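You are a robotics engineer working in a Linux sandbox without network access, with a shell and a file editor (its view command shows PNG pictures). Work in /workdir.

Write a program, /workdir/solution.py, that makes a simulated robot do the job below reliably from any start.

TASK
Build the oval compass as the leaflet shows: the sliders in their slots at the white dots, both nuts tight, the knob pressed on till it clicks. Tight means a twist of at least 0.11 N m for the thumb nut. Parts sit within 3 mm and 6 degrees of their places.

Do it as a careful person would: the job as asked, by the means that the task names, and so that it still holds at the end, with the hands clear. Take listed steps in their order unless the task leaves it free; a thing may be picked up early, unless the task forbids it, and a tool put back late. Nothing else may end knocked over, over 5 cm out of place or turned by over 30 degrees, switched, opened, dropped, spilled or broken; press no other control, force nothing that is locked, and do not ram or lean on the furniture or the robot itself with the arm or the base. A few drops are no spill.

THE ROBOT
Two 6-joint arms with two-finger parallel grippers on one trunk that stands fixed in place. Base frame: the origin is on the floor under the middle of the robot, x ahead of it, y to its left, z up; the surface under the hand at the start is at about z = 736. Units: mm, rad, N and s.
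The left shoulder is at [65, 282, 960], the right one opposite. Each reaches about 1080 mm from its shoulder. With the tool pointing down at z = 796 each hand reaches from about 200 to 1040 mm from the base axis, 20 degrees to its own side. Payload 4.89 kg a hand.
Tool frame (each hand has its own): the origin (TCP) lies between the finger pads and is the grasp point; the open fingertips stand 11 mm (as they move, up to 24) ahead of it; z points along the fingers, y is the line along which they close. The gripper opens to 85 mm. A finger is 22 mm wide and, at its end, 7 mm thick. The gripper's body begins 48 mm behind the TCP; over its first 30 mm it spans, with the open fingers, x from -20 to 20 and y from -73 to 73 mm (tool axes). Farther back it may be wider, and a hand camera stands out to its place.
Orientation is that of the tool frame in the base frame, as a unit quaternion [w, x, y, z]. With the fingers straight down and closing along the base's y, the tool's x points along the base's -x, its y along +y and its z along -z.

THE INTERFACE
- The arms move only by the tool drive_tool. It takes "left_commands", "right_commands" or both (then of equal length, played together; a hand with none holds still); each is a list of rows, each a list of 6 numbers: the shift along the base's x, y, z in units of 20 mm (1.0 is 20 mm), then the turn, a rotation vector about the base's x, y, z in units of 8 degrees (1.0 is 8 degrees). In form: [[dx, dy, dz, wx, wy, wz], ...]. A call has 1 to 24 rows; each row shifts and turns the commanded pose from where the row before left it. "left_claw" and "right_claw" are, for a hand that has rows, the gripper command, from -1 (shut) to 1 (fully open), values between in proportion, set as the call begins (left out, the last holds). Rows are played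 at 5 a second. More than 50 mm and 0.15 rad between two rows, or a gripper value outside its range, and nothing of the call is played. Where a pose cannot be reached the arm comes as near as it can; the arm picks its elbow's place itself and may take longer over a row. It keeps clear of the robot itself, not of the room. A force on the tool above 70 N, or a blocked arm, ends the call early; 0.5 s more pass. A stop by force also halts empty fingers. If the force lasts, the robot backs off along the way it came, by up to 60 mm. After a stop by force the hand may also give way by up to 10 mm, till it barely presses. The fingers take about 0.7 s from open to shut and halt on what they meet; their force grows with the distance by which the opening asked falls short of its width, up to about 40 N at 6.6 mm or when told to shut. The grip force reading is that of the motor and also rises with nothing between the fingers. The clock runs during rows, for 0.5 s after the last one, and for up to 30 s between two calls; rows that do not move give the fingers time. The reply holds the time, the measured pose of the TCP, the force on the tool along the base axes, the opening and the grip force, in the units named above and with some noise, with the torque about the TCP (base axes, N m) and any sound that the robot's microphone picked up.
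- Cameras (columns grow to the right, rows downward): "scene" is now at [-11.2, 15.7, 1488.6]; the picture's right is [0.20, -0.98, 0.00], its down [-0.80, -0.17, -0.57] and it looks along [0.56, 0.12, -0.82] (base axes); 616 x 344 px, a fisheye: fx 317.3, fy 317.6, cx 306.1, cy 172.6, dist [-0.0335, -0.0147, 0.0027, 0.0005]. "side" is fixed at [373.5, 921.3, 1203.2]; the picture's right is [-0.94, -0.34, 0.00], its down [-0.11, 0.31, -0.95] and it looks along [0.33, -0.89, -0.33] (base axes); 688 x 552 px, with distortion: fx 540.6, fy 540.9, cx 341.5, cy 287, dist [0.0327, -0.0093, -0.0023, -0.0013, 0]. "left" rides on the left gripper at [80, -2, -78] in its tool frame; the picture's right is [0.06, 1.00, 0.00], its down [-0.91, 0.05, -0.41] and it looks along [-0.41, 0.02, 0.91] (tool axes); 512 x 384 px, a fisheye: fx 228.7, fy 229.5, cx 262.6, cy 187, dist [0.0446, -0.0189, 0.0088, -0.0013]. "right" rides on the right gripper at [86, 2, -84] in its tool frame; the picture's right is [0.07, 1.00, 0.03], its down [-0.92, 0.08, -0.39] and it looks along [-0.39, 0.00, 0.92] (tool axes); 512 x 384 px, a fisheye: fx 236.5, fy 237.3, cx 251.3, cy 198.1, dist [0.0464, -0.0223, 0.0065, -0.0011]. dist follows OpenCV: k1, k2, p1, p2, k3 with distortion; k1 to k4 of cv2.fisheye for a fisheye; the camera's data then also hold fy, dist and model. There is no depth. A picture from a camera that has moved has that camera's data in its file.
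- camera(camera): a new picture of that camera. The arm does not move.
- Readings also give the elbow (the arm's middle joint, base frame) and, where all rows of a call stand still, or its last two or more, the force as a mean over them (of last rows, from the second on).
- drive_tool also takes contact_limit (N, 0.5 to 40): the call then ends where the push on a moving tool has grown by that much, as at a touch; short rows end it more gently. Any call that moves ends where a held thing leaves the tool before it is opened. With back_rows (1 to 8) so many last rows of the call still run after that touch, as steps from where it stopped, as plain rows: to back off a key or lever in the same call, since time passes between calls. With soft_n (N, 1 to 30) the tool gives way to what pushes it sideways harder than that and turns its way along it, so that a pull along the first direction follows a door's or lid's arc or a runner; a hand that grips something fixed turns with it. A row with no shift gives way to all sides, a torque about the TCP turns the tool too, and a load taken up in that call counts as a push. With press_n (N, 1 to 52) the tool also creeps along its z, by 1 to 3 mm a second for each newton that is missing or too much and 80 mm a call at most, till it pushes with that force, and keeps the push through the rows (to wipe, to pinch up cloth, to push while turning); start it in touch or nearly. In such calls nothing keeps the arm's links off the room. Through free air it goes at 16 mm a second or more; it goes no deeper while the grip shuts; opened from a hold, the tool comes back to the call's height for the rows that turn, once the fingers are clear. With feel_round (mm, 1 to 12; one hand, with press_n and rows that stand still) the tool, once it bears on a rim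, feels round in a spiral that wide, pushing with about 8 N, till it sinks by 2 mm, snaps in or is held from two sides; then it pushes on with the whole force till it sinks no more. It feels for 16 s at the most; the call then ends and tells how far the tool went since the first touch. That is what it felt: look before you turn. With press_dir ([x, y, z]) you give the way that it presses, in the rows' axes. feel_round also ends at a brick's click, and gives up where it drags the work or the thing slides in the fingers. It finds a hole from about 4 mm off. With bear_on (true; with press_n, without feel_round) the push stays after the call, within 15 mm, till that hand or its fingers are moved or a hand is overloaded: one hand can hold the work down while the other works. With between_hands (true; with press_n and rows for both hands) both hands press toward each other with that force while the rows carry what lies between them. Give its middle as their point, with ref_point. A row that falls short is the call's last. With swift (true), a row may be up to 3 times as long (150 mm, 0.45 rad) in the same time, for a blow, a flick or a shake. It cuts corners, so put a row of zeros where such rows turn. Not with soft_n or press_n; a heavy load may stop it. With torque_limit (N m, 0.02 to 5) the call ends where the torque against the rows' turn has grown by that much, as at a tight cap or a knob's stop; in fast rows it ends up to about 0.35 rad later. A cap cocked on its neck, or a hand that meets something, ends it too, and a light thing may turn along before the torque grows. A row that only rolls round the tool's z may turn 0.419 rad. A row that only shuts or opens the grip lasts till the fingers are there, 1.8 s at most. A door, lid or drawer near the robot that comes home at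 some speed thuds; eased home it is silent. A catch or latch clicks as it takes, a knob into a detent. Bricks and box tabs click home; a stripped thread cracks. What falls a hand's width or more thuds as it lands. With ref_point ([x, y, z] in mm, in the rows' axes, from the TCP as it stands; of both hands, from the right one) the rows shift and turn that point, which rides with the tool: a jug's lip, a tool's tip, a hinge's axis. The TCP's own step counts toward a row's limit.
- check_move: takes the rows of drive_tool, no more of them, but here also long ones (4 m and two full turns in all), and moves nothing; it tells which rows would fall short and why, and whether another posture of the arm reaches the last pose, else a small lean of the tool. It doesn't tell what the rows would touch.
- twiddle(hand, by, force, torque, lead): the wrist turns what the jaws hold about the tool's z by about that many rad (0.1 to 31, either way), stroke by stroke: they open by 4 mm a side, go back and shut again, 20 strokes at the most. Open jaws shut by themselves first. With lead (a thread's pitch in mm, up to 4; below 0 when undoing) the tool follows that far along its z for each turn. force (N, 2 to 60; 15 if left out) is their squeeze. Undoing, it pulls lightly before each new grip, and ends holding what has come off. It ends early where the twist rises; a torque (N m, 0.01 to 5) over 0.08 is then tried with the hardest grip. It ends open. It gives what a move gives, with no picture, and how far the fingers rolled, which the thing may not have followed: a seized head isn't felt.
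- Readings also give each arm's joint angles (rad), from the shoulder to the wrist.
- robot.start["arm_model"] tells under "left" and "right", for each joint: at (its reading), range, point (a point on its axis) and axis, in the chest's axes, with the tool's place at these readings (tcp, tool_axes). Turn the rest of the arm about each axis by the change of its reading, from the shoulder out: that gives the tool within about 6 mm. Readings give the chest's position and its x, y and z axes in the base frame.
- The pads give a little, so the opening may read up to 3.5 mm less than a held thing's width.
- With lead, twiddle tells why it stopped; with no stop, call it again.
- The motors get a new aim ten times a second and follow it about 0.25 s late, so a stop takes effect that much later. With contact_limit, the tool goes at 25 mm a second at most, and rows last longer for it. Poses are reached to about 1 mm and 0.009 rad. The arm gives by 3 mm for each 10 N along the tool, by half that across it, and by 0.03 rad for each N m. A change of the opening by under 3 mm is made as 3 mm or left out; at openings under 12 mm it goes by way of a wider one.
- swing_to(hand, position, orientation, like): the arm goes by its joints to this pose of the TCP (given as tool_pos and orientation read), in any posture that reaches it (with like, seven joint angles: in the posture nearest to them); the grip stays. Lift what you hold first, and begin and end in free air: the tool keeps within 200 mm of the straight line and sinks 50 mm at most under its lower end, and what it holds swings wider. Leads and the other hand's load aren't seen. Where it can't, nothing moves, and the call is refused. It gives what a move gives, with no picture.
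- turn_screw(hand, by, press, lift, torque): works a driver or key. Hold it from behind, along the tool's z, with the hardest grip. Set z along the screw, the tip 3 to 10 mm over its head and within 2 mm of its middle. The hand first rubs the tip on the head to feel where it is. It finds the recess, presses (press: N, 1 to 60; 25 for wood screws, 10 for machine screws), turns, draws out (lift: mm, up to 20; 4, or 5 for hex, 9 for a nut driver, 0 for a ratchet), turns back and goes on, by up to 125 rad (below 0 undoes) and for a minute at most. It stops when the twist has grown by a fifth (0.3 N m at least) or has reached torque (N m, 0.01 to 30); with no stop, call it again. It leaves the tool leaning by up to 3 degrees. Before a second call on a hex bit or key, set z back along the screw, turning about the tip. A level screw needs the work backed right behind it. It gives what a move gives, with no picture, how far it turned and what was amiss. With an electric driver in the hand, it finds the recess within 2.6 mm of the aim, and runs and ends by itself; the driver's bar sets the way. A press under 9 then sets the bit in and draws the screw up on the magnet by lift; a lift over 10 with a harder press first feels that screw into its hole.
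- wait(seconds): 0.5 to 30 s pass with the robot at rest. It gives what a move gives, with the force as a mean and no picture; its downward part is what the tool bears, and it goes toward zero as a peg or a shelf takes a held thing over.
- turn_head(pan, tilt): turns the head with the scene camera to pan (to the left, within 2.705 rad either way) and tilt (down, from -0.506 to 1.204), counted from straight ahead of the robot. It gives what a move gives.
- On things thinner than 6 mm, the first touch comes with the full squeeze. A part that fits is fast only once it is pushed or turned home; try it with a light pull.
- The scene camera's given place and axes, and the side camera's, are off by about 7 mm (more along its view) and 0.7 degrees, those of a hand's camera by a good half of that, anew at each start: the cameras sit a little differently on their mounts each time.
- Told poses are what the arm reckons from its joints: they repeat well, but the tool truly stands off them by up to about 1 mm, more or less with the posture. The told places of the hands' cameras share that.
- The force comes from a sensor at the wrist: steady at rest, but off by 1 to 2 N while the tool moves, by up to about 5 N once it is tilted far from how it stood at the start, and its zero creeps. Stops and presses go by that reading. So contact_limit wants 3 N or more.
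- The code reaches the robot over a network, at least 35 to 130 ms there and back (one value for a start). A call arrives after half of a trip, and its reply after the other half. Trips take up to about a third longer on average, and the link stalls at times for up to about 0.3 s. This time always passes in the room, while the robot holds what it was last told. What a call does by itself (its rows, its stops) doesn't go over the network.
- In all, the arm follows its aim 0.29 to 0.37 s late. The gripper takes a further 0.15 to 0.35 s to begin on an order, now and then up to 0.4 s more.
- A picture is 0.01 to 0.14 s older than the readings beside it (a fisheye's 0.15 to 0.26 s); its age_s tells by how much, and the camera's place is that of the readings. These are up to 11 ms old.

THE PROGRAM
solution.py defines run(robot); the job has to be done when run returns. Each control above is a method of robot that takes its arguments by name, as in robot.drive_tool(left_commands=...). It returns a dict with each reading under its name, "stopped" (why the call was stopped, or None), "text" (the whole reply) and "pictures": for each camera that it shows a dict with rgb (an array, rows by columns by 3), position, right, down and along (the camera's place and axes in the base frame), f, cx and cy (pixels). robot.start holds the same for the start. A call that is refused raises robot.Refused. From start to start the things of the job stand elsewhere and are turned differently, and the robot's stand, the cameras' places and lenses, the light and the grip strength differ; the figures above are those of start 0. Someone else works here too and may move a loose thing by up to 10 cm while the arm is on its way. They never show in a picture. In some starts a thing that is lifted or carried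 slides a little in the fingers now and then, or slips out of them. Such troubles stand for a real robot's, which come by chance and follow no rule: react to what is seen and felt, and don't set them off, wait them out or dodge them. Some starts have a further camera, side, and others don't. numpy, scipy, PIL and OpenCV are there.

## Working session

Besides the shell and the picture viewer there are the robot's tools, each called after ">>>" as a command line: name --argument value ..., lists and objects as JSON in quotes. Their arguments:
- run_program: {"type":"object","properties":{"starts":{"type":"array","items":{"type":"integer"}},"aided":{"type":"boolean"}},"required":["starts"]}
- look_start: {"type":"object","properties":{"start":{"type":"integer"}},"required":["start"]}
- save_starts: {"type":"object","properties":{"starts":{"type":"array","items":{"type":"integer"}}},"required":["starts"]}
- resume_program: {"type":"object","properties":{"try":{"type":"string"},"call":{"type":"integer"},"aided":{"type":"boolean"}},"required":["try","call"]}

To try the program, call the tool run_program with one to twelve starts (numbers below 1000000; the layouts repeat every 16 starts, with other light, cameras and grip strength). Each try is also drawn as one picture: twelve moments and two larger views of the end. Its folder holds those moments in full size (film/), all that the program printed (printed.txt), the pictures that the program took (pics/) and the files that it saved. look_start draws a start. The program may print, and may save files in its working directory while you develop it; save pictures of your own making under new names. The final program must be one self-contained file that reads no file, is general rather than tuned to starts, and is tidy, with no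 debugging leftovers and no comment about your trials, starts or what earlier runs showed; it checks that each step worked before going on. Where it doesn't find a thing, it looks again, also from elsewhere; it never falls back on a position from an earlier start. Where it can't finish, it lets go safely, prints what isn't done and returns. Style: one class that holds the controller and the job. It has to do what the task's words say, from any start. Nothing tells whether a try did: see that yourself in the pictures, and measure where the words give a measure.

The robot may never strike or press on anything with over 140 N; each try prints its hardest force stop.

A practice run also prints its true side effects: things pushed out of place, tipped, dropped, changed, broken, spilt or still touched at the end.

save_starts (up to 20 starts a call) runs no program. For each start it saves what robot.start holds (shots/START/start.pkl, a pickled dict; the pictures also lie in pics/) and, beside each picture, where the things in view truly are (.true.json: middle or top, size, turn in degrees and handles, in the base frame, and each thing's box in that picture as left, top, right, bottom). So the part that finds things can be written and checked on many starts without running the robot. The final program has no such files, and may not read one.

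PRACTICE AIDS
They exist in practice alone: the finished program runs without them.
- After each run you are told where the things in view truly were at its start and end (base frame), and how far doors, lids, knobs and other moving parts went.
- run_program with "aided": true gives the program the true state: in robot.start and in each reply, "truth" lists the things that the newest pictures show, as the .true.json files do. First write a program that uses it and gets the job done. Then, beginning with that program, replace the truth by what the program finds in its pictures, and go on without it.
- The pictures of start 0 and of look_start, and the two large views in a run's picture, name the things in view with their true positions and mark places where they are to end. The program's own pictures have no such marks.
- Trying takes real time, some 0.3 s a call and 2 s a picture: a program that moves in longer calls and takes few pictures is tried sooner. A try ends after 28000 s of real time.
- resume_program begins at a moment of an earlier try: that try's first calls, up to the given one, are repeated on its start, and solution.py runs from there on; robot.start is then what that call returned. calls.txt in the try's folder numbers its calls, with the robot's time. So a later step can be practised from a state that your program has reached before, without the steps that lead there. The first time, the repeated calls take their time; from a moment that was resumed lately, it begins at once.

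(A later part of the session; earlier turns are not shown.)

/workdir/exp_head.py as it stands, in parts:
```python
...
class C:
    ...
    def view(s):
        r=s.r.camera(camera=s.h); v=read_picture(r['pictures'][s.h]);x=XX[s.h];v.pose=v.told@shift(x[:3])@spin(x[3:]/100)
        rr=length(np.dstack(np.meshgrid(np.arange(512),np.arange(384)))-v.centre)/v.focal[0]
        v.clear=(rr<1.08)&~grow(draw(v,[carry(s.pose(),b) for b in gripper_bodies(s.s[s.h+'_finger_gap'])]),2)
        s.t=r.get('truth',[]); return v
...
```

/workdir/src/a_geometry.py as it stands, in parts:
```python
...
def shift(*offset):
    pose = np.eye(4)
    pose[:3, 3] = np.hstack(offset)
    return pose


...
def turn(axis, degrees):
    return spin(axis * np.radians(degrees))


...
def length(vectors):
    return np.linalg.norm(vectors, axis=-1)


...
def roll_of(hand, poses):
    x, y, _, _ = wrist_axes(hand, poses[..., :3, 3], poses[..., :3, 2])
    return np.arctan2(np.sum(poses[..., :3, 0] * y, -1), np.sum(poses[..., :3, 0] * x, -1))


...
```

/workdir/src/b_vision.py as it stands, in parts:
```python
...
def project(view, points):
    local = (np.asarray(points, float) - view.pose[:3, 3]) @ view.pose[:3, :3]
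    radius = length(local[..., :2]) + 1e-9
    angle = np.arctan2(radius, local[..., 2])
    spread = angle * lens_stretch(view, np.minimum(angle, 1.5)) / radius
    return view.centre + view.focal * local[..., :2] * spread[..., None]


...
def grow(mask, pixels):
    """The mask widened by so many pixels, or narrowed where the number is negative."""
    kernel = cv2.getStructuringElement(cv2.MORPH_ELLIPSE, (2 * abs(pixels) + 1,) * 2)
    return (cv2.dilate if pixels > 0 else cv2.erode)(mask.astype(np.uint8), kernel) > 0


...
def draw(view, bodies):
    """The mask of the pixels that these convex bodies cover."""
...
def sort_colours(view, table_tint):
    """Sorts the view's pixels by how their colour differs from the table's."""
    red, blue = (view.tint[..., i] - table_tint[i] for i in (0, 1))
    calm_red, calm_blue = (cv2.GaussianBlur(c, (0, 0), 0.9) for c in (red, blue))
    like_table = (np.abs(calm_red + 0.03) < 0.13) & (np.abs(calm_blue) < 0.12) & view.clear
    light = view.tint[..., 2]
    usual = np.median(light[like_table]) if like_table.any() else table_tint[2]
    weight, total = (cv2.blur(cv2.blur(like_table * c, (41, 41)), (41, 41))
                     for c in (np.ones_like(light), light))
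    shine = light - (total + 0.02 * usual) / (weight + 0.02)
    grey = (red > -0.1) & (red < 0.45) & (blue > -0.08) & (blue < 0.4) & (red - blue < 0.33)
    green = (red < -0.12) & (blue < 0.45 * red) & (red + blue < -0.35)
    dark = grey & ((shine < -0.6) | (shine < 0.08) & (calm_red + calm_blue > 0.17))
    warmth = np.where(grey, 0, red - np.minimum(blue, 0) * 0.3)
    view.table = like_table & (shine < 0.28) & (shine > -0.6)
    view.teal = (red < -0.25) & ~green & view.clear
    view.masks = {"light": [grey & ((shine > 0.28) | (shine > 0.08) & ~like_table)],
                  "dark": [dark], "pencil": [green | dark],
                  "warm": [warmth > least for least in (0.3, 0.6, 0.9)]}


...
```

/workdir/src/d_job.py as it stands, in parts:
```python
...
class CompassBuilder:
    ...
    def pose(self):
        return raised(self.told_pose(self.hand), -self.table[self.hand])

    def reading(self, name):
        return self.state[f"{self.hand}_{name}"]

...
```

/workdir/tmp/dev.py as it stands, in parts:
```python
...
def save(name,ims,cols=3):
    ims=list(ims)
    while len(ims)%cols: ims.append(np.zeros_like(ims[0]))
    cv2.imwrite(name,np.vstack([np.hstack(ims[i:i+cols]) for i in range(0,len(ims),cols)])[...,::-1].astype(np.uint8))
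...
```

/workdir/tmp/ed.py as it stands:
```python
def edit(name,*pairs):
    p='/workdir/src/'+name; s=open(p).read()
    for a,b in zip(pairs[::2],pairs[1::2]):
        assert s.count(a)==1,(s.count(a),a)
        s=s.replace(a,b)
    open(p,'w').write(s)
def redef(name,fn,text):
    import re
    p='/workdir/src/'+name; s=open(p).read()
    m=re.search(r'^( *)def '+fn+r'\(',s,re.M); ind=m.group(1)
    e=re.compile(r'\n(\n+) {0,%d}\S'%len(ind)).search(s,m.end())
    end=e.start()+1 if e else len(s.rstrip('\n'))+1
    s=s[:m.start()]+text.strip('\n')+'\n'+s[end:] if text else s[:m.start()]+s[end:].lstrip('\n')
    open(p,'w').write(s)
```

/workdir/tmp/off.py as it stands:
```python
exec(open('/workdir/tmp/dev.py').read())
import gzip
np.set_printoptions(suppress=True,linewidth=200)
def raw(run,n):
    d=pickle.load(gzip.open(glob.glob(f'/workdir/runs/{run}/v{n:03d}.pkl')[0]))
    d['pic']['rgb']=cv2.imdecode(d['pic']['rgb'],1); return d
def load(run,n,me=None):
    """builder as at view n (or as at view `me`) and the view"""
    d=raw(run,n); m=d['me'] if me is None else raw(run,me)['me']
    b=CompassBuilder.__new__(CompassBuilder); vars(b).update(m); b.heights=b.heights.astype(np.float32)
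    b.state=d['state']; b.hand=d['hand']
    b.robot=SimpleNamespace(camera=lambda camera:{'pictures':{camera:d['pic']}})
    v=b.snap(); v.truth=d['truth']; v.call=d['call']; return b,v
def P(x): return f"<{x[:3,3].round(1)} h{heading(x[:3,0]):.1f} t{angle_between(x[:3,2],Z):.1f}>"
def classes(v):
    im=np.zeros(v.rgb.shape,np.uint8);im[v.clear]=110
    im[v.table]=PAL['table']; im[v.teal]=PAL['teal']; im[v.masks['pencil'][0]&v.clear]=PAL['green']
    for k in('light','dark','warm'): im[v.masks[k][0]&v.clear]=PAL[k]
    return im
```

View /workdir/runs/021_start7/film.png

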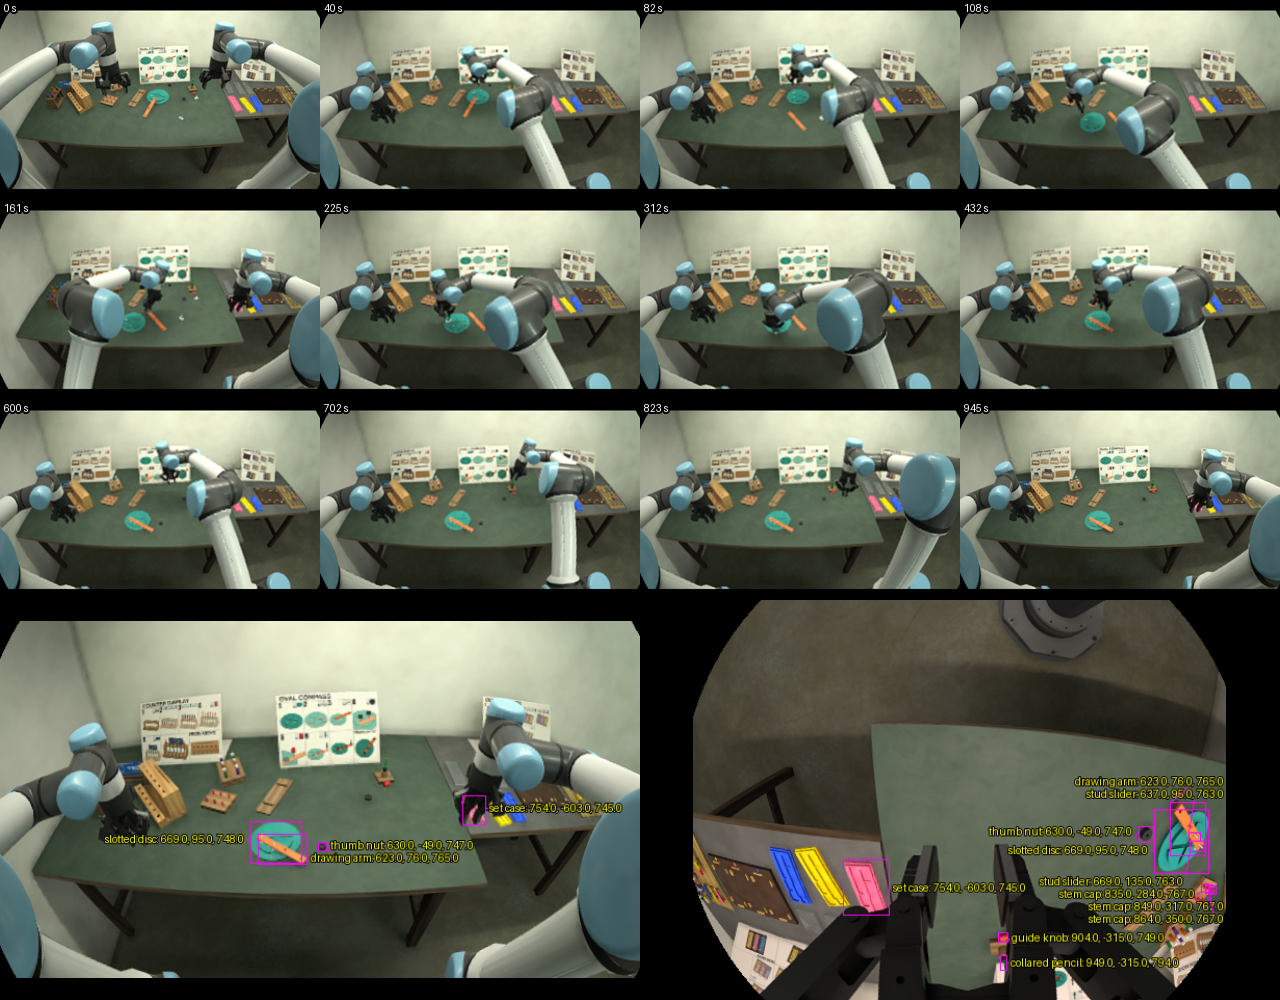

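```bash
cd /workdir && cat >> tmp/off.py <<'EOF'
NAMES={'disc':'slotted disc','slider':'stud slider','arm':'drawing arm','nut':'thumb nut','knob':'guide knob','pencil':'collared pencil'}
def nviews(run): return len(glob.glob(f'/workdir/runs/{run}/v*.pkl'))
def crop(v,p,im=None,half=40,size=200,text=''):
    c=project(v,p); s=size/2/half
    o=cv2.warpAffine((v.rgb if im is None else im).astype(np.uint8),np.array([[s,0,size/2-s*c[0]],[0,s,size/2-s*c[1]]]),(size,size),flags=cv2.INTER_CUBIC)[::-1,::-1].copy()
    cv2.putText(o,text,(2,12),0,0.4,(255,255,0)); return o
def true(b,v,kind): return [(np.array(t['centre'])-b.table[v.hand]*Z,t) for t in v.truth if t['name']==NAMES[kind]]
EOF
python - <<'EOF'
exec(open('tmp/off.py').read())
ims=[]
for run,n in (('021_start7',59),('021_start7',60),('021_start7',75),('021_start7',76),('021_start7',1),('021_start7',3),('021_start0',52),('021_start1',52),('021_start3',50),('021_start4',47),('021_start5',52),('021_start6',62)):
    b,v=load(run,n,max(n,17))
    ts=true(b,v,'nut'); p,t=min(ts,key=lambda e:length(project(v,e[0])-v.centre))
    px=project(v,p+(6,0,7)).astype(int); g=project(v,p*(1,1,0)+(0,25,0)).astype(int)
    print(run,n,(v.tint[px[1]-1:px[1]+2,px[0]-1:px[0]+2].mean((0,1))-b.table_tint[v.hand]).round(2),(v.tint[g[1]-1:g[1]+2,g[0]-1:g[0]+2].mean((0,1))-b.table_tint[v.hand]).round(2),b.table_tint[v.hand].round(2))
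    ims+=[crop(v,p,text=f'{run[-6:]} {n}'),crop(v,p,classes(v))]
save('tmp/a.png',ims,6)
EOF
```

```text
021_start7 59 [ 0.12  0.14 -0.32] [ 0.06  0.07 -0.36] [-0.08 -0.15  4.58]
021_start7 60 [ 0.16  0.12 -0.12] [ 0.03  0.03 -0.23] [-0.08 -0.15  4.58]
021_start7 75 [0.17 0.14 0.09] [ 0.02  0.03 -0.09] [-0.08 -0.15  4.58]
021_start7 76 [ 0.16  0.11 -0.11] [-0.01  0.01 -0.33] [-0.08 -0.15  4.58]
021_start7 1 [ 0.13  0.12 -0.26] [ 0.01  0.01 -0.11] [-0.08 -0.15  4.58]
021_start7 3 [ 0.09  0.09 -0.17] [-0.02 -0.02 -0.09] [-0.08 -0.15  4.58]
021_start0 52 [ 0.17  0.09 -0.31] [ 0.    0.01 -0.27] [-0.13 -0.12  4.72]
021_start1 52 [ 0.14  0.1  -0.37] [-0.03 -0.02 -0.2 ] [-0.15 -0.15  4.62]
021_start3 50 [ 0.22  0.16 -0.49] [ 0.02  0.   -0.23] [-0.23 -0.21  4.76]
021_start4 47 [ 0.18  0.1  -0.43] [ 0.04  0.02 -0.1 ] [-0.12 -0.11  4.71]
021_start5 52 [ 0.17  0.04 -0.47] [-0.   -0.01 -0.3 ] [-0.16 -0.13  4.53]
021_start6 62 [ 0.15  0.08 -0.53] [ 0.03  0.02 -0.35] [-0.18 -0.08  4.83]
```

View /workdir/tmp/a.png

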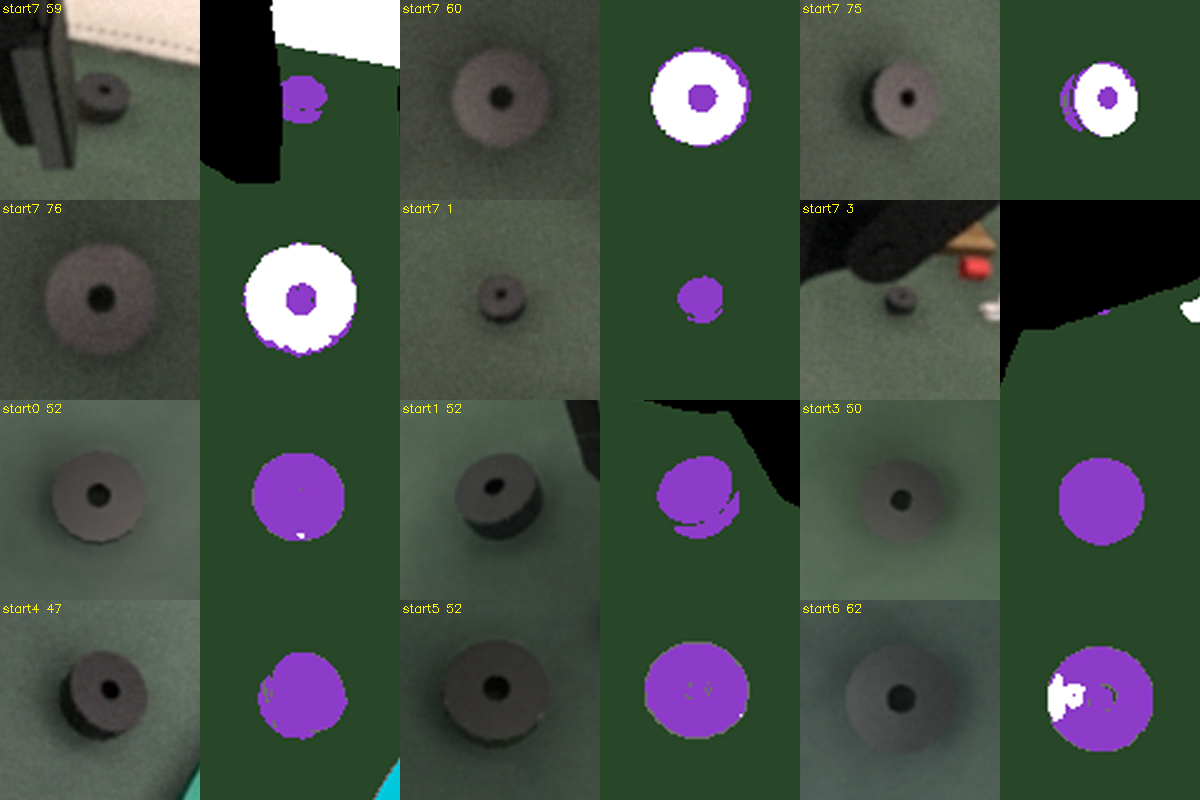

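```bash
cd /workdir && python - <<'EOF'
exec(open('tmp/ed.py').read())
edit('b_vision.py',"    view.table = like_table","    view.shine = shine\n    view.table = like_table")
exec(open('tmp/off.py').read())
for run in ['021_start%d'%i for i in range(8)]+['020_start8','019_start14']:
    st={'nut':[],'slider':[]}
    for n in list(range(0,8,2))+list(range(17,min(nviews(run),80),2)):
        try: b,v=load(run,n,max(n,17))
        except Exception as e: print(e); break
        for kind in st:
            for p,t in true(b,v,kind):
                if p[2]>17 or length(p-v.pose[:3,3])>420: continue
                bodies=b.bodies(kind,shift(p*(1,1,0))@turn(Z,t['yaw']))
                m=draw(v,bodies)
                if not v.clear[m].all() or m.sum()<40: continue
                m=grow(m,-1)
                st[kind].append(np.r_[np.median(v.shine[m]),np.median(v.tint[m]-b.table_tint[v.hand],0)[:2]])
    print(run,*[f"{k} n{len(a)} shine {np.percentile(np.array(a)[:,0],[0,10,50,100]).round(2)} rb {np.median(a,0)[1:].round(2)}" for k,a in st.items() if a])
EOF
```

```text
021_start0 nut n34 shine [-0.52 -0.27 -0.14  0.19] rb [0.15 0.09] slider n13 shine [0.25 0.38 0.54 0.76] rb [0.18 0.05]
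021_start1 nut n29 shine [-0.48 -0.31 -0.15  0.24] rb [0.13 0.12] slider n15 shine [0.61 0.62 0.75 0.9 ] rb [0.14 0.09]
021_start2 nut n22 shine [-0.53 -0.47 -0.36 -0.23] rb [0.13 0.11] slider n26 shine [0.36 0.4  0.46 0.51] rb [0.15 0.09]
021_start3 nut n18 shine [-0.92 -0.74 -0.42 -0.1 ] rb [0.2  0.11] slider n8 shine [-0.02 -0.    0.18  0.59] rb [0.21 0.09]
021_start4 nut n26 shine [-0.6  -0.48 -0.38 -0.11] rb [0.17 0.09] slider n18 shine [0.35 0.38 0.51 0.64] rb [0.17 0.06]
021_start5 nut n20 shine [-0.47 -0.27 -0.16  0.12] rb [0.16 0.05] slider n8 shine [0.39 0.42 0.53 0.77] rb [0.19 0.02]
021_start6 nut n32 shine [-0.52 -0.43 -0.3   0.05] rb [0.13 0.05] slider n17 shine [0.07 0.14 0.41 0.6 ] rb [0.14 0.03]
021_start7 nut n19 shine [-0.39 -0.32 -0.15  0.4 ] rb [0.13 0.12] slider n5 shine [0.12 0.29 0.59 0.78] rb [0.15 0.11]
020_start8 nut n5 shine [-0.25 -0.25 -0.21 -0.15] rb [0.19 0.12] slider n6 shine [0.56 0.57 0.6  0.69] rb [0.21 0.09]
019_start14 nut n34 shine [-0.49 -0.43 -0.33 -0.09] rb [0.14 0.08] slider n14 shine [0.29 0.34 0.52 0.73] rb [0.15 0.06]
```

```bash
cd /workdir && X="fit |snap|sight_part|align|probe|see_disc"; echo S1;  tmp/lg 021_start1 160 250 "$X" 140| grep -v "c4" | head -24; echo S4; tmp/lg 021_start4 214 330 "$X" 160 | grep -v "drive 1 " | head -32
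```

```text
S1
161 289 see_arm (v50) -> True arm <[509.1 -91.2 17.] h-129.0 t0.0> ERR [0.1 0.8 0.3] true yaw -129.0 tilt 1(0.56, 0.38)
161 289 true_up () -> v50 
161 289 fit_arm () -> None 
165 294 measure (nut, (v51, v52), (sight(0.75 [788. 78. 7.]), sight(0.77 [788. 79. 7.]))) -> False nut <[787.5 78.7 -0.] h134.6 t0.0> ERR [5
169 298 measure (nut, (v53, v54), (sight(0.78 [786. 75. 13.]), sight(0.77 [787. 78. 7.]))) -> True nut <[782.8 73.7 7.1] h138.2 t44.9> ERR [
169 298 choose_grip (nut, <[556.3 -33. 29.4] h-129.0 t0.0>) -> (left, grip(lean 0 cost 0.7 direct False at [0. 0. 5.3])) 
172 307 drive 2 0 {} <[795.9 89.3 27.9] h-132.8 t134.9> F [1.0, -1.1, 1.4] M -0.07 gap 25.3 
172 307 grasp (nut, grip(lean 0 cost 0.7 direct False at [0.3 -0. 5.1])) -> None 
177 320 put_down () -> None 
181 324 measure (nut, (v55, v56), (sight(0.95 [729. 69. 7.]), sight(0.76 [659. 46. 7.]))) -> True nut <[667.5 43. 12.8] h175.8 t90.0> ERR [-
181 324 choose_grip (nut, <[556.3 -33. 29.4] h-129.0 t0.0>) -> (left, grip(lean 60 cost 22.2 direct False at [-2.1 0. 10.5])) 
184 332 drive 2 0 {} <[647.7 53.1 35.8] h153.9 t149.9> F [0.7, 0.4, -0.2] M -0.07 gap 0.0 the held thing left the tool; the comman 
184 332 grasp (nut, grip(lean 60 cost 22.2 direct False at [-2.1 0. 10.5])) RAISED the jaws did not close on the nut
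184 332 fit_nut (0) RAISED the jaws did not close on the nut
186 335 recover () -> None 
190 339 measure (nut, (v57, v58), (sight(0.74 [678. 48. 7.]), sight(0.86 [727. 70. 13.]))) -> True nut <[729.4 69.6 0.] h-176.8 t0.0> ERR [-
190 339 choose_grip (nut, <[556.3 -33. 29.4] h-129.0 t0.0>) -> (left, grip(lean 0 cost 0.0 direct True at [0. 0. 5.3])) 
193 346 drive 2 0 {} <[729.7 69. 29.7] h-177.0 t179.7> F [0.8, 0.1, 0.5] M 0.02 gap 25.3 
193 346 grasp (nut, grip(lean 0 cost 0.0 direct True at [-0.3 0. 5.7])) -> None 
196 351 see_arm (v59) -> True arm <[509.6 -90.7 17.] h-128.9 t0.0> ERR [0.6 1.3 0.3] true yaw -129.0 tilt 1(1.41, 0.67)
196 351 see_held (v59) -> None nut <[601.4 -72.1 84.5] h141.5 t0.2> ERR [-0.6 -0.1 0.2] true yaw -58.0 tilt 0
218 392 insert (<[556.9 -32.6 59.1] h156.1 t180.0>, 8.27) RAISED the nut does not go into its place
218 392 fit_nut (0) RAISED the nut does not go into its place
223 402 put_down () -> None 
S4
216 392 drive 11 c4 <[708.8 -13.7 61.4] h159.0 t179.8> F [-0.3, 0.2, 1.3] M 0.02 gap 23.2 TOUCH
219 398 drive 11 c4 <[709.7 -14.8 61.3] h159.0 t179.7> F [-0.7, 0.7, 1.0] M 0.01 gap 23.2 TOUCH
223 405 drive 11 c4 <[707.4 -13.7 62.7] h158.8 t179.7> F [0.0, 0.4, 1.9] M 0.02 gap 23.2 TOUCH
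227 412 drive 11 c4 <[709.4 -12.3 62.8] h158.8 t179.7> F [-0.7, -0.3, 2.0] M 0.03 gap 23.2 TOUCH
231 421 drive 11 c4 <[708.6 -15.5 55.] h158.8 t179.9> F [-0.1, 0.2, 1.9] M 0.02 gap 23.2 TOUCH
231 421 insert (<[708.7 -13.9 55.2] h158.9 t180.0>, 7.43) -> None 
237 435 drive 15 19.4 {'press_n': 8, 'torque_limit': 0.1} <[708.8 -15.9 54.3] h-4.6 t179.6> F [-0.7, 1.2, 8.2] M 0.04 gap 22.8 
244 456 drive 15 19.4 {'press_n': 8, 'torque_limit': 0.1} <[708.6 -15.7 54.8] h-4.5 t179.6> F [-1.6, -0.6, 7.6] M 0.03 gap 23.2 
251 477 drive 15 19.4 {'press_n': 8, 'torque_limit': 0.1} <[709.3 -16. 53.8] h-4.5 t179.5> F [-1.1, -1.4, 8.1] M 0.02 gap 22.4 
258 499 drive 15 19.4 {'press_n': 8, 'torque_limit': 0.1} <[707.6 -15. 54.4] h-4.1 t179.5> F [-1.4, -0.3, 8.1] M 0.03 gap 22.8 
265 520 drive 15 19.4 {'press_n': 8, 'torque_limit': 0.1} <[709.6 -15.8 54.] h-4.2 t179.9> F [-1.5, 0.9, 7.7] M 0.03 gap 23.2 
271 538 drive 15 19.4 {'press_n': 8, 'torque_limit': 0.1} <[708.9 -15.6 54.5] h21.0 t179.8> F [-0.3, 0.2, 1.5] M -0.01 gap 22.4 the torque grew by the amount as
278 555 drive 5 0 {'press_n': 15} <[708.9 -16.3 56.9] h-146.8 t179.7> F [-2.6, 0.0, 15.6] M 0.02 gap 0.0 
285 562 tighten (nut) -> True 
285 562 fit_nut (0) RAISED the nut binds before it is down
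287 566 recover () -> None 
289 567 see_arm (v52) -> True arm <[716.4 -79.7 15.3] h-82.8 t0.0> ERR [-0.6 1.3 1.1] true yaw -83.0 tilt 1(2.50, 2.24)
291 572 drive 12 c4 <[707.5 -14.3 56.4] h156.0 t179.9> F [0.5, 0.7, 0.5] M 0.03 gap 34.0 
297 592 drive 15 19.4 {'press_n': 8, 'torque_limit': 0.1} <[709.2 -13.9 57.1] h-3.9 t179.6> F [3.9, 0.5, 6.9] M 0.07 gap 19.6 
297 592 fit_nut (0) RAISED the jaws did not close on the nut
299 596 recover () -> None 
302 603 see_arm (v53) -> True arm <[710.6 -85.3 15.3] h-91.3 t0.0> ERR [-0.4 0.7 1.1] true yaw -91.0 tilt 1(5.54, 3.82)
304 608 drive 12 c4 <[712. -19.4 55.4] h155.8 t179.9> F [1.1, 0.3, 0.6] M 0.03 gap 34.0 
310 628 drive 15 19.4 {'press_n': 8, 'torque_limit': 0.1} <[714.2 -19.8 57.8] h25.2 t179.2> F [0.0, 0.6, 1.8] M 0.03 gap 19.2 the torque grew by the amount aske
310 628 fit_nut (0) RAISED the jaws did not close on the nut
312 631 recover () -> None 
314 636 see_arm (v54) -> True arm <[699.1 -88.9 15.3] h-108.2 t0.0> ERR [0.1 1.1 1.1] true yaw -108.0 tilt 1(13.85, 11.08)
316 641 drive 12 c4 <[718.3 -25.3 55.7] h155.6 t179.7> F [1.0, 0.2, 0.1] M 0.0 gap 34.0 
322 662 drive 15 19.4 {'press_n': 8, 'torque_limit': 0.1} <[720.2 -26.6 57.1] h-4.7 t179.7> F [2.1, 0.8, 8.5] M 0.06 gap 19.2 
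322 662 fit_nut (0) RAISED the jaws did not close on the nut
324 665 recover () -> None 
326 670 see_arm (v55) -> True arm <[696.6 -89.8 15.3] h-111.1 t0.0> ERR [0.6 1.2 1.1] true yaw -111.0 tilt 1(16.48, 12.77)
```

```bash
cd /workdir && X="fit |snap|sight_part|probe|see_disc"; tmp/lg 021_start4 232 286 "$X" 120 | grep align; for s in 0 3 5 6; do echo S$s; tmp/lg 021_start$s 160 600 "$X" 200 | grep -E "press_n|insert.*None|tighten|see_arm|nudge" | sed -E "s/\{.press_n.: //; s/, .torque_limit.: 0.1\}//; s/ t179..//; s/the torque grew.*/TORQ/; s/True arm//; s/drive//" | cut -c1-125 | awk '/insert/{f=1} f' | head -${N:-27}; done
```

```text
236 430 align (<[708.5 -15.4 56.] h-43.6 t180.0>) -> None off 0.59
243 451 align (<[708.5 -15.4 56.] h-43.6 t180.0>) -> None off 0.47
250 472 align (<[708.5 -15.4 56.] h-43.6 t180.0>) -> None off 0.52
257 493 align (<[708.5 -15.4 56.] h-43.6 t180.0>) -> None off 0.62
264 515 align (<[708.5 -15.4 56.] h-43.6 t180.0>) -> None off 0.91
270 534 align (<[708.5 -15.4 56.] h-43.6 t180.0>) -> None off 0.36
277 552 align (<[708.5 -15.4 55.9] h-146.7 t180.0>) -> None off 0.44
S0
380 705 insert (<[724.9 -44.7 59.6] h158.8 t180.0>, 8.55) -> None 
386 720  15 22.8 8 <[726.9 -43.5 59.] h-5.3> F [-0.6, -0.5, 6.7] M 0.03 gap 25.6 
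392 740  15 22.8 8 <[726.6 -44. 58.4] h-5.0> F [-1.5, 1.8, 7.3] M 0.02 gap 26.4 
399 763  15 22.8 8 <[727.5 -44.2 57.7] h-5.6> F [-0.3, 0.6, 6.7] M 0.03 gap 26.4 
406 785  15 22.8 8 <[727.2 -44.2 58.2] h-5.7> F [-1.4, -0.4, 8.9] M 0.02 gap 25.9 
413 808  15 22.8 8 <[726.7 -43.9 58.6] h-5.3> F [-1.5, 1.5, 7.4] M 0.04 gap 26.4 
419 829  15 22.8 8 <[726.6 -43.7 56.9] h-5.3> F [-1.2, -0.3, 6.6] M 0.06 gap 25.9 
426 852  15 22.8 8 <[726. -43.4 58.7] h-5.5> F [-1.3, 0.3, 9.5] M 0.06 gap 26.4 
432 870  15 22.8 8 <[727.2 -43.8 58.] h128.8> F [0.2, 0.3, -0.2] M 0.01 gap 25.9 TORQ
438 882  5 0 15} <[727.4 -44.7 59.] h-148.3> F [-1.0, 0.3, 15.9] M 0.02 gap 26.4 
445 889 tighten (nut) -> True 
449 895 see_arm (v69) ->  <[732.5 31.3 17.6] h86.5 t0.0> ERR [-0.5 -1.7 -0.2] true yaw 86.0 tilt 1(4.54, 4.28)
456 910  15 22.8 8 <[727.5 -45.2 57.7] h-65.6> F [1.3, 0.5, 0.3] M -0.01 gap 25.9 TORQ
462 924  5 0 15} <[727.4 -44.7 58.5] h-148.1> F [-2.8, -0.3, 14.8] M -0.01 gap 26.4 
471 934 tighten (nut) -> True 
S3
173 306 insert (<[685. -34.6 57.2] h-156.4 t180.0>, 7.70) -> None 
178 319  15 20.2 8 <[685.2 -34. 55.2] h40.9> F [-2.3, -0.8, 7.6] M 0.03 gap 23.7 
184 335  15 20.2 8 <[684.6 -34.4 54.1] h40.7> F [1.0, -0.5, 5.5] M 0.03 gap 24.0 
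190 350  15 20.2 8 <[684.8 -34.4 54.] h40.3> F [-2.6, -1.3, 7.7] M 0.02 gap 24.0 
196 366  15 20.2 8 <[684.1 -34.3 52.6] h41.0> F [-1.8, -1.7, 9.0] M 0.01 gap 23.0 
202 383  15 20.2 8 <[684.9 -35.1 52.4] h41.0> F [-3.1, -0.4, 8.8] M 0.03 gap 24.0 
207 397  15 20.2 8 <[684.7 -34.8 51.1] h41.0> F [-1.5, -0.2, 5.5] M 0.04 gap 23.7 
213 410  15 20.2 8 <[685. -34.9 50.4] h-13.6> F [-0.9, -0.4, 0.9] M -0.04 gap 24.0 TORQ
219 421  5 0 15} <[685.1 -34. 50.8] h-101.4> F [-1.4, -0.8, 16.1] M -0.02 gap 24.0 
235 437 tighten (nut) -> True 
239 445 see_arm (v52) ->  <[745.1 -0.8 15.9] h28.7 t0.0> ERR [-0.9 0.2 0.6] true yaw 29.0 tilt 1(0.60, 0.70)
249 461 see_arm (v55) ->  <[745.5 -0.9 15.9] h28.7 t0.0> ERR [-0.5 0.1 0.6] true yaw 29.0 tilt 1(0.55, 0.62)
252 470 insert (<[727.2 -11. 56.2] h-151.3 t180.0>, 7.70) -> None 
258 484  15 20.2 8 <[726.5 -11.1 56.4] h41.7> F [-0.5, -0.7, 7.6] M 0.01 gap 24.0 
264 501  15 20.2 8 <[726.7 -10.7 54.7] h41.3> F [-2.7, -1.2, 8.2] M 0.01 gap 23.7 
268 514  15 20.2 8 <[726.1 -11. 53.9] h41.2> F [-3.0, -1.5, 7.4] M 0.02 gap 23.7 
274 531  15 20.2 8 <[726.3 -11.2 53.7] h41.5> F [-2.8, -0.9, 9.9] M 0.01 gap 24.0 
280 548  15 20.2 8 <[726.3 -11. 52.1] h41.3> F [-3.4, -0.9, 7.4] M 0.02 gap 23.0 
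284 561  15 20.2 8 <[725.8 -10.9 51.3] h41.2> F [-2.5, -0.8, 8.4] M 0.09 gap 24.0 
290 574  15 20.2 8 <[726.7 -10.3 50.7] h-18.6> F [-0.9, 0.3, 1.1] M -0.08 gap 23.0 TORQ
294 582  5 0 15} <[726.8 -11.3 51.5] h-100.9> F [-1.5, -1.9, 13.6] M -0.03 gap 24.0 
305 592 tighten (nut) -> True 
309 600 see_arm (v56) ->  <[744.8 0.6 15.9] h31.2 t0.0> ERR [-0.2 -0.4 0.6] true yaw 31.0 tilt 1(0.73, 1.57)
315 613 nudge (arm, <[744.7 1.5 15.9] h30.8 t0.0>, <[17.5 0. 9.] h0.0 t0.0>, 6, 0) -> None 
317 616 see_arm (v57) ->  <[744.8 1.7 15.9] h30.8 t0.0> ERR [-0.2 -0.3 0.6] true yaw 31.0 tilt 1(0.65, 0.77)
340 666 see_arm (v62) ->  <[744.7 1.8 15.9] h30.8 t0.0> ERR [-0.3 -0.2 0.6] true yaw 31.0 tilt 1(0.53, 0.58)
345 678 insert (<[759.1 10.4 54.2] h-164.2 t180.0>, 10.59) -> None 
S5
257 478 insert (<[720.1 122.6 56.5] h171.8 t180.0>, 7.84) -> None 
263 493  15 20.6 8 <[721. 123.3 55.6] h5.8> F [0.3, 1.0, 6.8] M 0.02 gap 23.7 
270 516  15 20.6 8 <[720.5 123.2 55.6] h6.2> F [0.2, 0.5, 7.6] M 0.01 gap 24.3 
277 539  15 20.6 8 <[719.8 123. 54.3] h6.2> F [-0.5, 0.4, 7.0] M 0.01 gap 23.7 
284 561  15 20.6 8 <[720.7 123.1 56.3] h6.2> F [-0.2, 0.5, 6.0] M 0.02 gap 24.3 
291 583  15 20.6 8 <[720.3 122.8 55.6] h6.2> F [-0.7, 1.0, 7.9] M 0.01 gap 24.3 
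297 603  15 20.6 8 <[720.1 122.3 56.5] h90.4> F [-0.6, 0.9, 2.4] M -0.01 gap 23.7 TORQ
303 617  5 0 15} <[720.8 122.5 57.] h-136.2> F [-1.9, 0.2, 15.2] M 0.01 gap 24.3 
314 628 tighten (nut) -> True 
318 633 see_arm (v60) ->  <[664.1 164.9 16.2] h143.8 t0.0> ERR [1.1 -0.1 0.2] true yaw 144.0 tilt 1(2.66, 1.64)
326 651  15 20.6 8 <[721. 122.8 55.9] h-52.2> F [-0.8, 0.7, 1.1] M -0.13 gap 23.7 TORQ
331 663  5 0 15} <[722.1 122.8 55.8] h-136.3> F [-1.6, 1.2, 14.3] M 0.01 gap 24.3 
342 673 tighten (nut) -> True 
346 679 see_arm (v61) ->  <[675.9 176.8 16.2] h129.7 t0.0> ERR [0.9 -0.2 0.2] true yaw 130.0 tilt 1(3.91, 2.90)
352 692  15 20.6 8 <[722. 122.1 55.9] h-39.4> F [-0.7, 0.9, 1.0] M -0.01 gap 24.0 TORQ
358 706  5 0 15} <[722.6 121.5 54.9] h-136.2> F [-1.5, 1.1, 14.1] M -0.01 gap 24.3 
365 713 tighten (nut) -> True 
369 718 see_arm (v62) ->  <[688.1 183.9 16.2] h119.0 t0.0> ERR [0.1 -0.1 0.2] true yaw 119.0 tilt 1(4.46, 4.18)
376 734  15 20.6 8 <[722.8 121.1 53.9] h-53.4> F [0.5, 1.0, 0.3] M -0.02 gap 24.0 TORQ
382 748  5 0 15} <[722.8 121. 54.2] h-136.3> F [-1.8, 0.0, 16.4] M -0.01 gap 24.0 
392 758 tighten (nut) -> True 
396 763 see_arm (v63) ->  <[703.6 189.5 16.2] h105.3 t0.0> ERR [0.6 -0.5 0.2] true yaw 105.0 tilt 1(4.70, 5.98)
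404 779  15 20.6 8 <[722. 121.4 54.5] h-39.5> F [-0.6, 1.3, 0.6] M 0.0 gap 24.0 TORQ
410 792  5 0 15} <[722.4 121. 53.] h-136.3> F [-2.2, 0.7, 13.7] M 0.0 gap 24.3 
417 799 tighten (nut) -> True 
421 805 see_arm (v64) ->  <[717.5 192.6 16.2] h94.6 t0.0> ERR [0.5 0.6 0.2] true yaw 94.0 tilt 1(5.08, 6.17)
427 819 nudge (arm, <[726.5 196.2 16.2] h84.4 t0.0>, <[17.5 0. 9.] h0.0 t0.0>, 6, 0) -> None 
S6
189 331 insert (<[569.6 -260.8 42.7] h-157.0 t180.0>, 21.39) -> None 
193 338 see_arm (v59) ->  <[577.6 -258.2 17.6] h23.2 t0.0> ERR [-1.4 -0.2 0.4] true yaw 23.0 tilt 1(2.24, 1.08)
199 350 nudge (arm, <[578.8 -258.4 17.6] h21.3 t0.0>, <[17.5 0. 9.] h0.0 t0.0>, 6, 0) -> None 
201 354 see_arm (v60) ->  <[578.5 -258.5 17.6] h21.5 t0.0> ERR [-1.5 -0.5 0.4] true yaw 21.0 tilt 1(0.66, 0.31)
211 371 see_arm (v63) ->  <[577.5 -258.5 17.6] h21.6 t0.0> ERR [-2.5 -0.5 0.4] true yaw 21.0 tilt 1(1.27, 0.79)
253 446 see_arm (v68) ->  <[577.2 -258.8 17.6] h21.3 t0.0> ERR [-2.8 -0.8 0.4] true yaw 21.0 tilt 1(1.28, 1.05)
292 520 see_arm (v71) ->  <[576.8 -259. 17.6] h21.4 t0.0> ERR [-2.2 0. 0.4] true yaw 21.0 tilt 1(1.82, 1.27)
300 537 insert (<[504.7 -287.3 60.3] h-173.6 t180.0>, 8.55) -> None 
303 546  15 22.8 8 <[506.6 -286.9 58.7] h19.5> F [1.6, -0.1, 6.0] M 0.02 gap 26.8 
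309 562  15 22.8 8 <[506. -287.7 57.7] h19.6> F [-1.4, 0.8, 7.8] M 0.02 gap 26.0 
313 573  15 22.8 8 <[507. -287.2 56.8] h19.2> F [-1.4, -0.5, 8.1] M 0.01 gap 26.4 
316 585  15 22.8 8 <[506.6 -287.2 55.9] h19.3> F [1.4, -0.7, 5.2] M 0.02 gap 26.8 
320 597  15 22.8 8 <[506.7 -287.3 55.3] h19.5> F [-1.9, 2.0, 8.3] M 0.01 gap 26.0 
326 614  15 22.8 8 <[506.5 -287. 54.5] h24.4> F [0.3, -0.3, 1.5] M -0.01 gap 26.4 TORQ
332 626  5 0 15} <[507. -287.2 54.5] h-123.0> F [-1.0, -0.5, 13.6] M 0.01 gap 26.4 
341 634 tighten (nut) -> True 
345 641 see_arm (v72) ->  <[577.8 -259.1 17.6] h20.9 t0.0> ERR [-1.2 -0.1 0.4] true yaw 21.0 tilt 1(1.05, 1.07)
355 659 see_arm (v75) ->  <[578.1 -259.1 17.6] h20.9 t0.0> ERR [-0.9 -0.1 0.4] true yaw 21.0 tilt 1(1.09, 1.12)
364 679 insert (<[555.5 -267.7 60.1] h-174.1 t180.0>, 8.55) -> None 
367 688  15 22.8 8 <[556.7 -267. 58.6] h21.9> F [0.8, -0.4, 8.1] M 0.01 gap 26.8 
373 703  15 22.8 8 <[557.4 -267.3 57.9] h21.7> F [1.7, -0.6, 8.4] M 0.02 gap 25.6 
379 719  15 22.8 8 <[556.5 -267.2 57.] h21.8> F [-1.2, -0.3, 5.9] M 0.02 gap 26.4 
385 735  15 22.8 8 <[556.7 -267.3 56.1] h21.8 t180.0> F [-1.6, -0.8, 8.4] M 0.02 gap 26.8 
391 750  15 22.8 8 <[556. -267.9 55.2] h21.9> F [-2.0, -0.8, 8.8] M 0.02 gap 26.0 
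397 766  15 22.8 8 <[556.1 -267.5 54.3] h26.1> F [0.4, -0.7, 2.0] M -0.02 gap 26.8 TORQ
402 776  5 0 15} <[557.4 -267.1 54.3] h-120.7> F [-1.7, -1.2, 15.0] M 0.02 gap 26.4 
411 784 tighten (nut) -> True 
```

```bash
cd /workdir && python - <<'EOF'
exec(open('tmp/off.py').read())
for run,ns in (('021_start4',(8,12,16,25,29,51,52)),('021_start5',(59,60)),('021_start3',(51,52))):
  for n in ns:
    b,v=load(run,n); print(run,n,b.hand,b.reading('joint angles'),roll_of(b.hand,b.pose()).round(2))
st=pickle.load(open('shots/4/start.pkl','rb')); print([j['range'] for j in st['arm_model']['left']['joints']] if 'joints' in st['arm_model']['left'] else st['arm_model']['left'])
EOF
X="fit |snap|sight_part|align|probe|see_disc"; tmp/lg 021_start5 430 720 "$X" 165 | grep -Ev "press_n|c4|recover|put_down|grasp.*None|true_up"
```

```text
021_start4 8 left [0.15, 1.098, 0.0, 0.607, 1.655, 1.906, 2.047] -2.05
021_start4 12 left [0.059, 1.187, 0.0, 0.483, 1.74, 1.234, -0.042] 0.04
021_start4 16 left [0.283, 1.222, 0.0, 0.483, 1.936, 1.869, -1.803] 1.8
021_start4 25 right [0.419, 0.62, 0.0, 1.709, 2.536, 1.848, 1.548] 1.55
021_start4 29 right [0.482, 1.21, 0.0, 0.443, 2.037, 1.815, 0.141] 0.14
021_start4 51 left [0.38, 0.96, 0.0, 0.902, 1.869, 1.576, 0.538] -0.54
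021_start4 52 left [0.379, 0.967, 0.0, 0.888, 1.848, 1.574, 0.529] -0.53
021_start5 59 left [0.155, 0.726, 0.0, 1.33, 2.054, 1.567, 1.059] -1.06
021_start5 60 left [0.154, 0.724, 0.0, 1.332, 2.054, 1.571, 1.056] -1.05
021_start3 51 right [0.276, 0.696, 0.0, 1.377, 2.07, 1.573, 1.436] 1.44
021_start3 52 right [0.281, 0.84, 0.0, 1.129, 1.965, 1.566, 1.436] 1.43
{'at': [-0.04363, 0.35343, 0.0, 1.53816, 1.89176, 1.57097, -0.04433], 'range': [[-2.96706, 2.96706], [-1.65806, 1.95477], [0.0, 0.0], [0.03491, 2.86234], [-1.15192, 4.76475], [-2.96706, 2.96706], [-3.05433, 3.05433]], 'point': [[60.0, 420.0, 0.0], [66.0, 282.1, 0.0], [66.0, 282.1, 0.0], [207.3, 419.4, 398.7], [578.9, 435.6, 275.1], [584.4, 308.8, 275.1], [684.3, 313.1, 175.1]], 'axis': [[0.0, 0.0, -1.0], [-0.0436, 0.999, 0.0], [0.0, 0.0, 0.0], [-0.0436, 0.999, 0.0], [0.0436, -0.999, 0.0], [0.999, 0.0436, 0.0], [0.0, -0.0002, 1.0]], 'slides': [False, False, False, False, False, False, False], 'tcp': [684.4, 313.2, 33.1], 'tool_axes': [[-1.0, 0.0008, 0.0], [0.0008, 1.0, 0.0002], [0.0, 0.0002, -1.0]]}
437 832 measure (nut, (v68, v69), (sight(0.74 [864. -3. 12.]), sight(0.76 [865. -2. 7.]))) -> True nut <[871.5 -3. 12.1] h-24.9 t90.0> ERR [145.8 -126.3 -17.1] true 
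437 832 choose_grip (nut, <[723.6 173.8 27.9] h84.2 t0.0>) -> (left, grip(lean 60 cost 22.7 direct False at [-3. 0. 10.5])) 
440 839 drive 2 0 {} <[849.5 2.3 35.6] h165.5 t150.0> F [-2.9, 1.0, 4.1] M -0.11 gap 0.0 
440 839 grasp (nut, grip(lean 60 cost 22.7 direct False at [-3. 0. 10.5])) RAISED the jaws did not close on the nut
440 839 fit_nut (1) RAISED the jaws did not close on the nut
447 854 measure (nut, (v70, v71), (sight(0.79 [869. 9. 12.]), sight(0.77 [873. 7. 7.]))) -> True nut <[873.7 7.5 17.3] h-122.1 t171.4> ERR [153.7 -117.3 -18.5] true 
447 854 choose_grip (nut, <[723.6 173.8 27.9] h84.2 t0.0>) -> (right, grip(lean 150 cost 101.5 direct False at [-1.1 0. 6.9])) 
450 864 drive 2 0 {} <[875.9 -7.9 37.1] h-96.9 t147.1> F [0.7, 0.4, 1.7] M 0.06 gap 0.0 the held thing left the tool; the comma 
450 864 grasp (nut, grip(lean 150 cost 101.5 direct False at [-1.1 0. 6.9])) RAISED the jaws did not close on the nut
450 864 fit_nut (1) RAISED the jaws did not close on the nut
461 882 measure (nut, (v74, v75), (sight(0.73 [874. 15. 7.]), sight(0.78 [871. 16. 12.]))) -> True nut <[880.3 11.7 12.1] h127.6 t90.0> ERR [155.3 -110.1 -17.1] true
461 882 choose_grip (nut, <[723.6 173.8 27.9] h84.2 t0.0>) -> (left, grip(lean 60 cost 22.7 direct False at [-3. 0. 10.5])) 
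464 889 drive 2 0 {} <[860.3 22.3 35.8] h152.2 t150.1> F [-2.2, 1.6, 3.5] M -0.08 gap 0.0 
464 889 grasp (nut, grip(lean 60 cost 22.7 direct False at [-3. 0. 10.5])) RAISED the jaws did not close on the nut
464 889 fit_nut (1) RAISED the jaws did not close on the nut
474 900 measure (nut, (v78, v79), (sight(0.75 [882. 20. 7.]), sight(0.76 [883. 21. 7.]))) -> False nut <[883. 20.6 -0.] h-139.8 t0.0> ERR [164. -104.4 -22.4] true ya
495 927 survey () -> None 
499 934 measure (nut, (v90, v91), (sight(0.49 [531. 126. 12.]), sight(0.76 [529. 120. 12.]))) -> False nut <[526.6 113.2 12.1] h73.6 t90.0> ERR [-1.4 -4.3 6.2] true 
503 938 measure (nut, (v92, v93), (sight(0.94 [529. 126. 7.]), sight(0.63 [529. 120. 12.]))) -> True nut <[530.3 124.4 0.] h162.9 t0.0> ERR [0.3 0.4 0.9] true yaw 17
503 938 choose_grip (nut, <[723.6 173.8 27.9] h84.2 t0.0>) -> (right, grip(lean 0 cost 0.0 direct True at [0. 0. 4.9])) 
506 945 drive 2 0 {} <[530.3 123.9 28.1] h-167.4 t179.7> F [0.4, -0.3, 0.4] M 0.01 gap 24.0 
509 951 see_arm (v94) -> True arm <[725.6 195. 16.2] h84.2 t0.0> ERR [0.6 0. 0.5] true yaw 84.0 tilt 1(0.04, 0.80)
509 951 see_held (v94) -> None nut <[781.3 166. 87.] h173.8 t7.7> ERR [0.6 0.4 0.8] true yaw 157.0 tilt 8
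521 977 insert (<[723.4 173. 56.] h-125.8 t180.0>, 7.84) -> None 
569 1088 tighten (nut) -> True 
573 1095 see_arm (v95) -> True arm <[723.9 193.5 16.2] h86.9 t0.0> ERR [-0.1 -0.5 0.5] true yaw 87.0 tilt 1(1.92, 0.85)
576 1103 drive 2 0 {} <[725. 210.4 48.9] h-92.8 t179.6> F [0.3, 0.3, 0.8] M 0.0 gap 6.0 
579 1108 nudge (arm, <[726.4 194.9 16.2] h83.9 t0.0>, <[17.5 0. 9.] h0.0 t0.0>, 6, 0) -> None 
581 1111 see_arm (v96) -> True arm <[726.9 194.8 16.2] h83.5 t0.0> ERR [-0.1 -1.2 0.5] true yaw 83.0 tilt 1(0.21, 0.20)
581 1111 fit_nut (1) -> None 
586 1123 measure (knob, (v97, v98), (sight(0.93 [884. 20. 9.]), sight(0.91 [884. 21. 9.]))) -> True knob <[875.4 13. 8.8] h30.8 t90.0> ERR [0.8 1.2 0.6] true yaw 135
586 1123 choose_grip (knob, <[728.9 211.9 22.] h83.5 t0.0>) -> (left, grip(lean 68 cost 34.5 direct False at [2. 0. 14.5])) 
589 1133 drive 2 0 {} <[887.6 33.5 33.3] h38.5 t153.6> F [-2.3, 2.0, 1.8] M 0.19 gap 16.5 
599 1154 measure (knob, (v99, v100), (sight(0.96 [630. 26. 12.]), sight(0.91 [630. 25. 12.]))) -> True knob <[630.2 25.2 0.] h101.7 t0.0> ERR [0.2 0.2 0.5] true yaw 
599 1154 choose_grip (knob, <[728.9 211.9 22.] h83.5 t0.0>) -> (left, grip(lean 0 cost 0.0 direct True at [0. 0. 8.])) 
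602 1161 drive 2 0 {} <[629.8 25.6 32.4] h161.7 t179.9> F [-0.3, -0.1, 0.8] M 0.01 gap 17.7 
605 1167 see_arm (v101) -> True arm <[727. 196. 16.2] h83.5 t0.0> ERR [-0. -0. 0.2] true yaw 83.0 tilt 1(0.45, 0.45)
605 1167 see_held (v101) -> None knob <[795.3 205.5 74.5] h173.7 t0.2> ERR [0.3 0.5 -0.] true yaw -95.0 tilt 0
610 1179 insert (<[728.7 212.5 54.4] h-111.5 t180.0>, 10.78) -> None 
614 1186 see_arm (v102) -> True arm <[727.2 195.8 16.2] h83.5 t0.0> ERR [0.2 -0.2 0.2] true yaw 83.0 tilt 1(0.32, 0.44)
615 1188 drive 4 0 {} <[729.7 212.3 84.3] h174.0 t179.5> F [-0.3, 0.6, 0.1] M 0.01 gap 0.0 
624 1202 see_arm (v103) -> True arm <[726.8 195.6 16.2] h82.9 t0.0> ERR [-0.2 -0.4 0.2] true yaw 83.0 tilt 1(0.60, 0.42)
624 1202 fit_knob () -> None 
649 1238 survey () -> None 
653 1245 measure (pencil, (v116, v117), (sight(0.56 [849. -95. 62.]), sight(0.74 [845. -89. 62.]))) -> True pencil <[844. -89.6 14.2] h-140.8 t0.0> ERR [-0. 0.4 0.4]
653 1245 choose_grip (pencil, <[735.6 266.1 1.5] h82.9 t0.0>) RAISED no hand can take the pencil as it lies
653 1245 fit_pencil () RAISED no hand can take the pencil as it lies
672 1273 survey () -> None 
677 1284 measure (pencil, (v126, v127), (sight(0.56 [848. -95. 62.]), sight(0.77 [844. -89. 62.]))) -> True pencil <[843.9 -89.4 14.2] h47.8 t0.0> ERR [-0.1 0.6 0.4]
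677 1284 choose_grip (pencil, <[734.8 265.6 1.5] h82.9 t0.0>) RAISED no hand can take the pencil as it lies
677 1284 fit_pencil () RAISED no hand can take the pencil as it lies
696 1312 survey () -> None 
701 1324 measure (pencil, (v136, v137), (sight(0.63 [850. -100. 62.]), sight(0.59 [845. -89. 62.]))) -> True pencil <[844. -89.6 14.2] h65.4 t0.0> ERR [0. 0.4 0.4] t
701 1324 choose_grip (pencil, <[734.8 265.5 1.5] h82.9 t0.0>) -> (right, grip(lean 22 cost 14.2 direct True at [-2.5 0. 37.8])) 
704 1333 drive 2 0 {} <[838.2 -88.1 74.9] h170.6 t157.8> F [0.0, 0.3, -0.7] M 0.02 gap 6.9 
707 1340 see_arm (v138) -> True arm <[726.8 195.3 16.2] h82.9 t0.0> ERR [-0.2 -0.7 0.5] true yaw 83.0 tilt 1(0.79, 0.04)
707 1340 see_held (v138) -> None pencil <[769.3 225.7 52.7] h176.7 t17.1> ERR [0. 0. -0.7] true yaw -104.0 tilt 17
712 1354 insert (<[731.9 261. 62.2] h-127.1 t158.0>, 20.57) -> None 
716 1360 see_arm (v139) -> True arm <[726.9 195.2 16.2] h82.9 t0.0> ERR [-0.1 0.2 0.5] true yaw 83.0 tilt 1(0.47, 0.20)
716 1360 fit_pencil () -> None 
```

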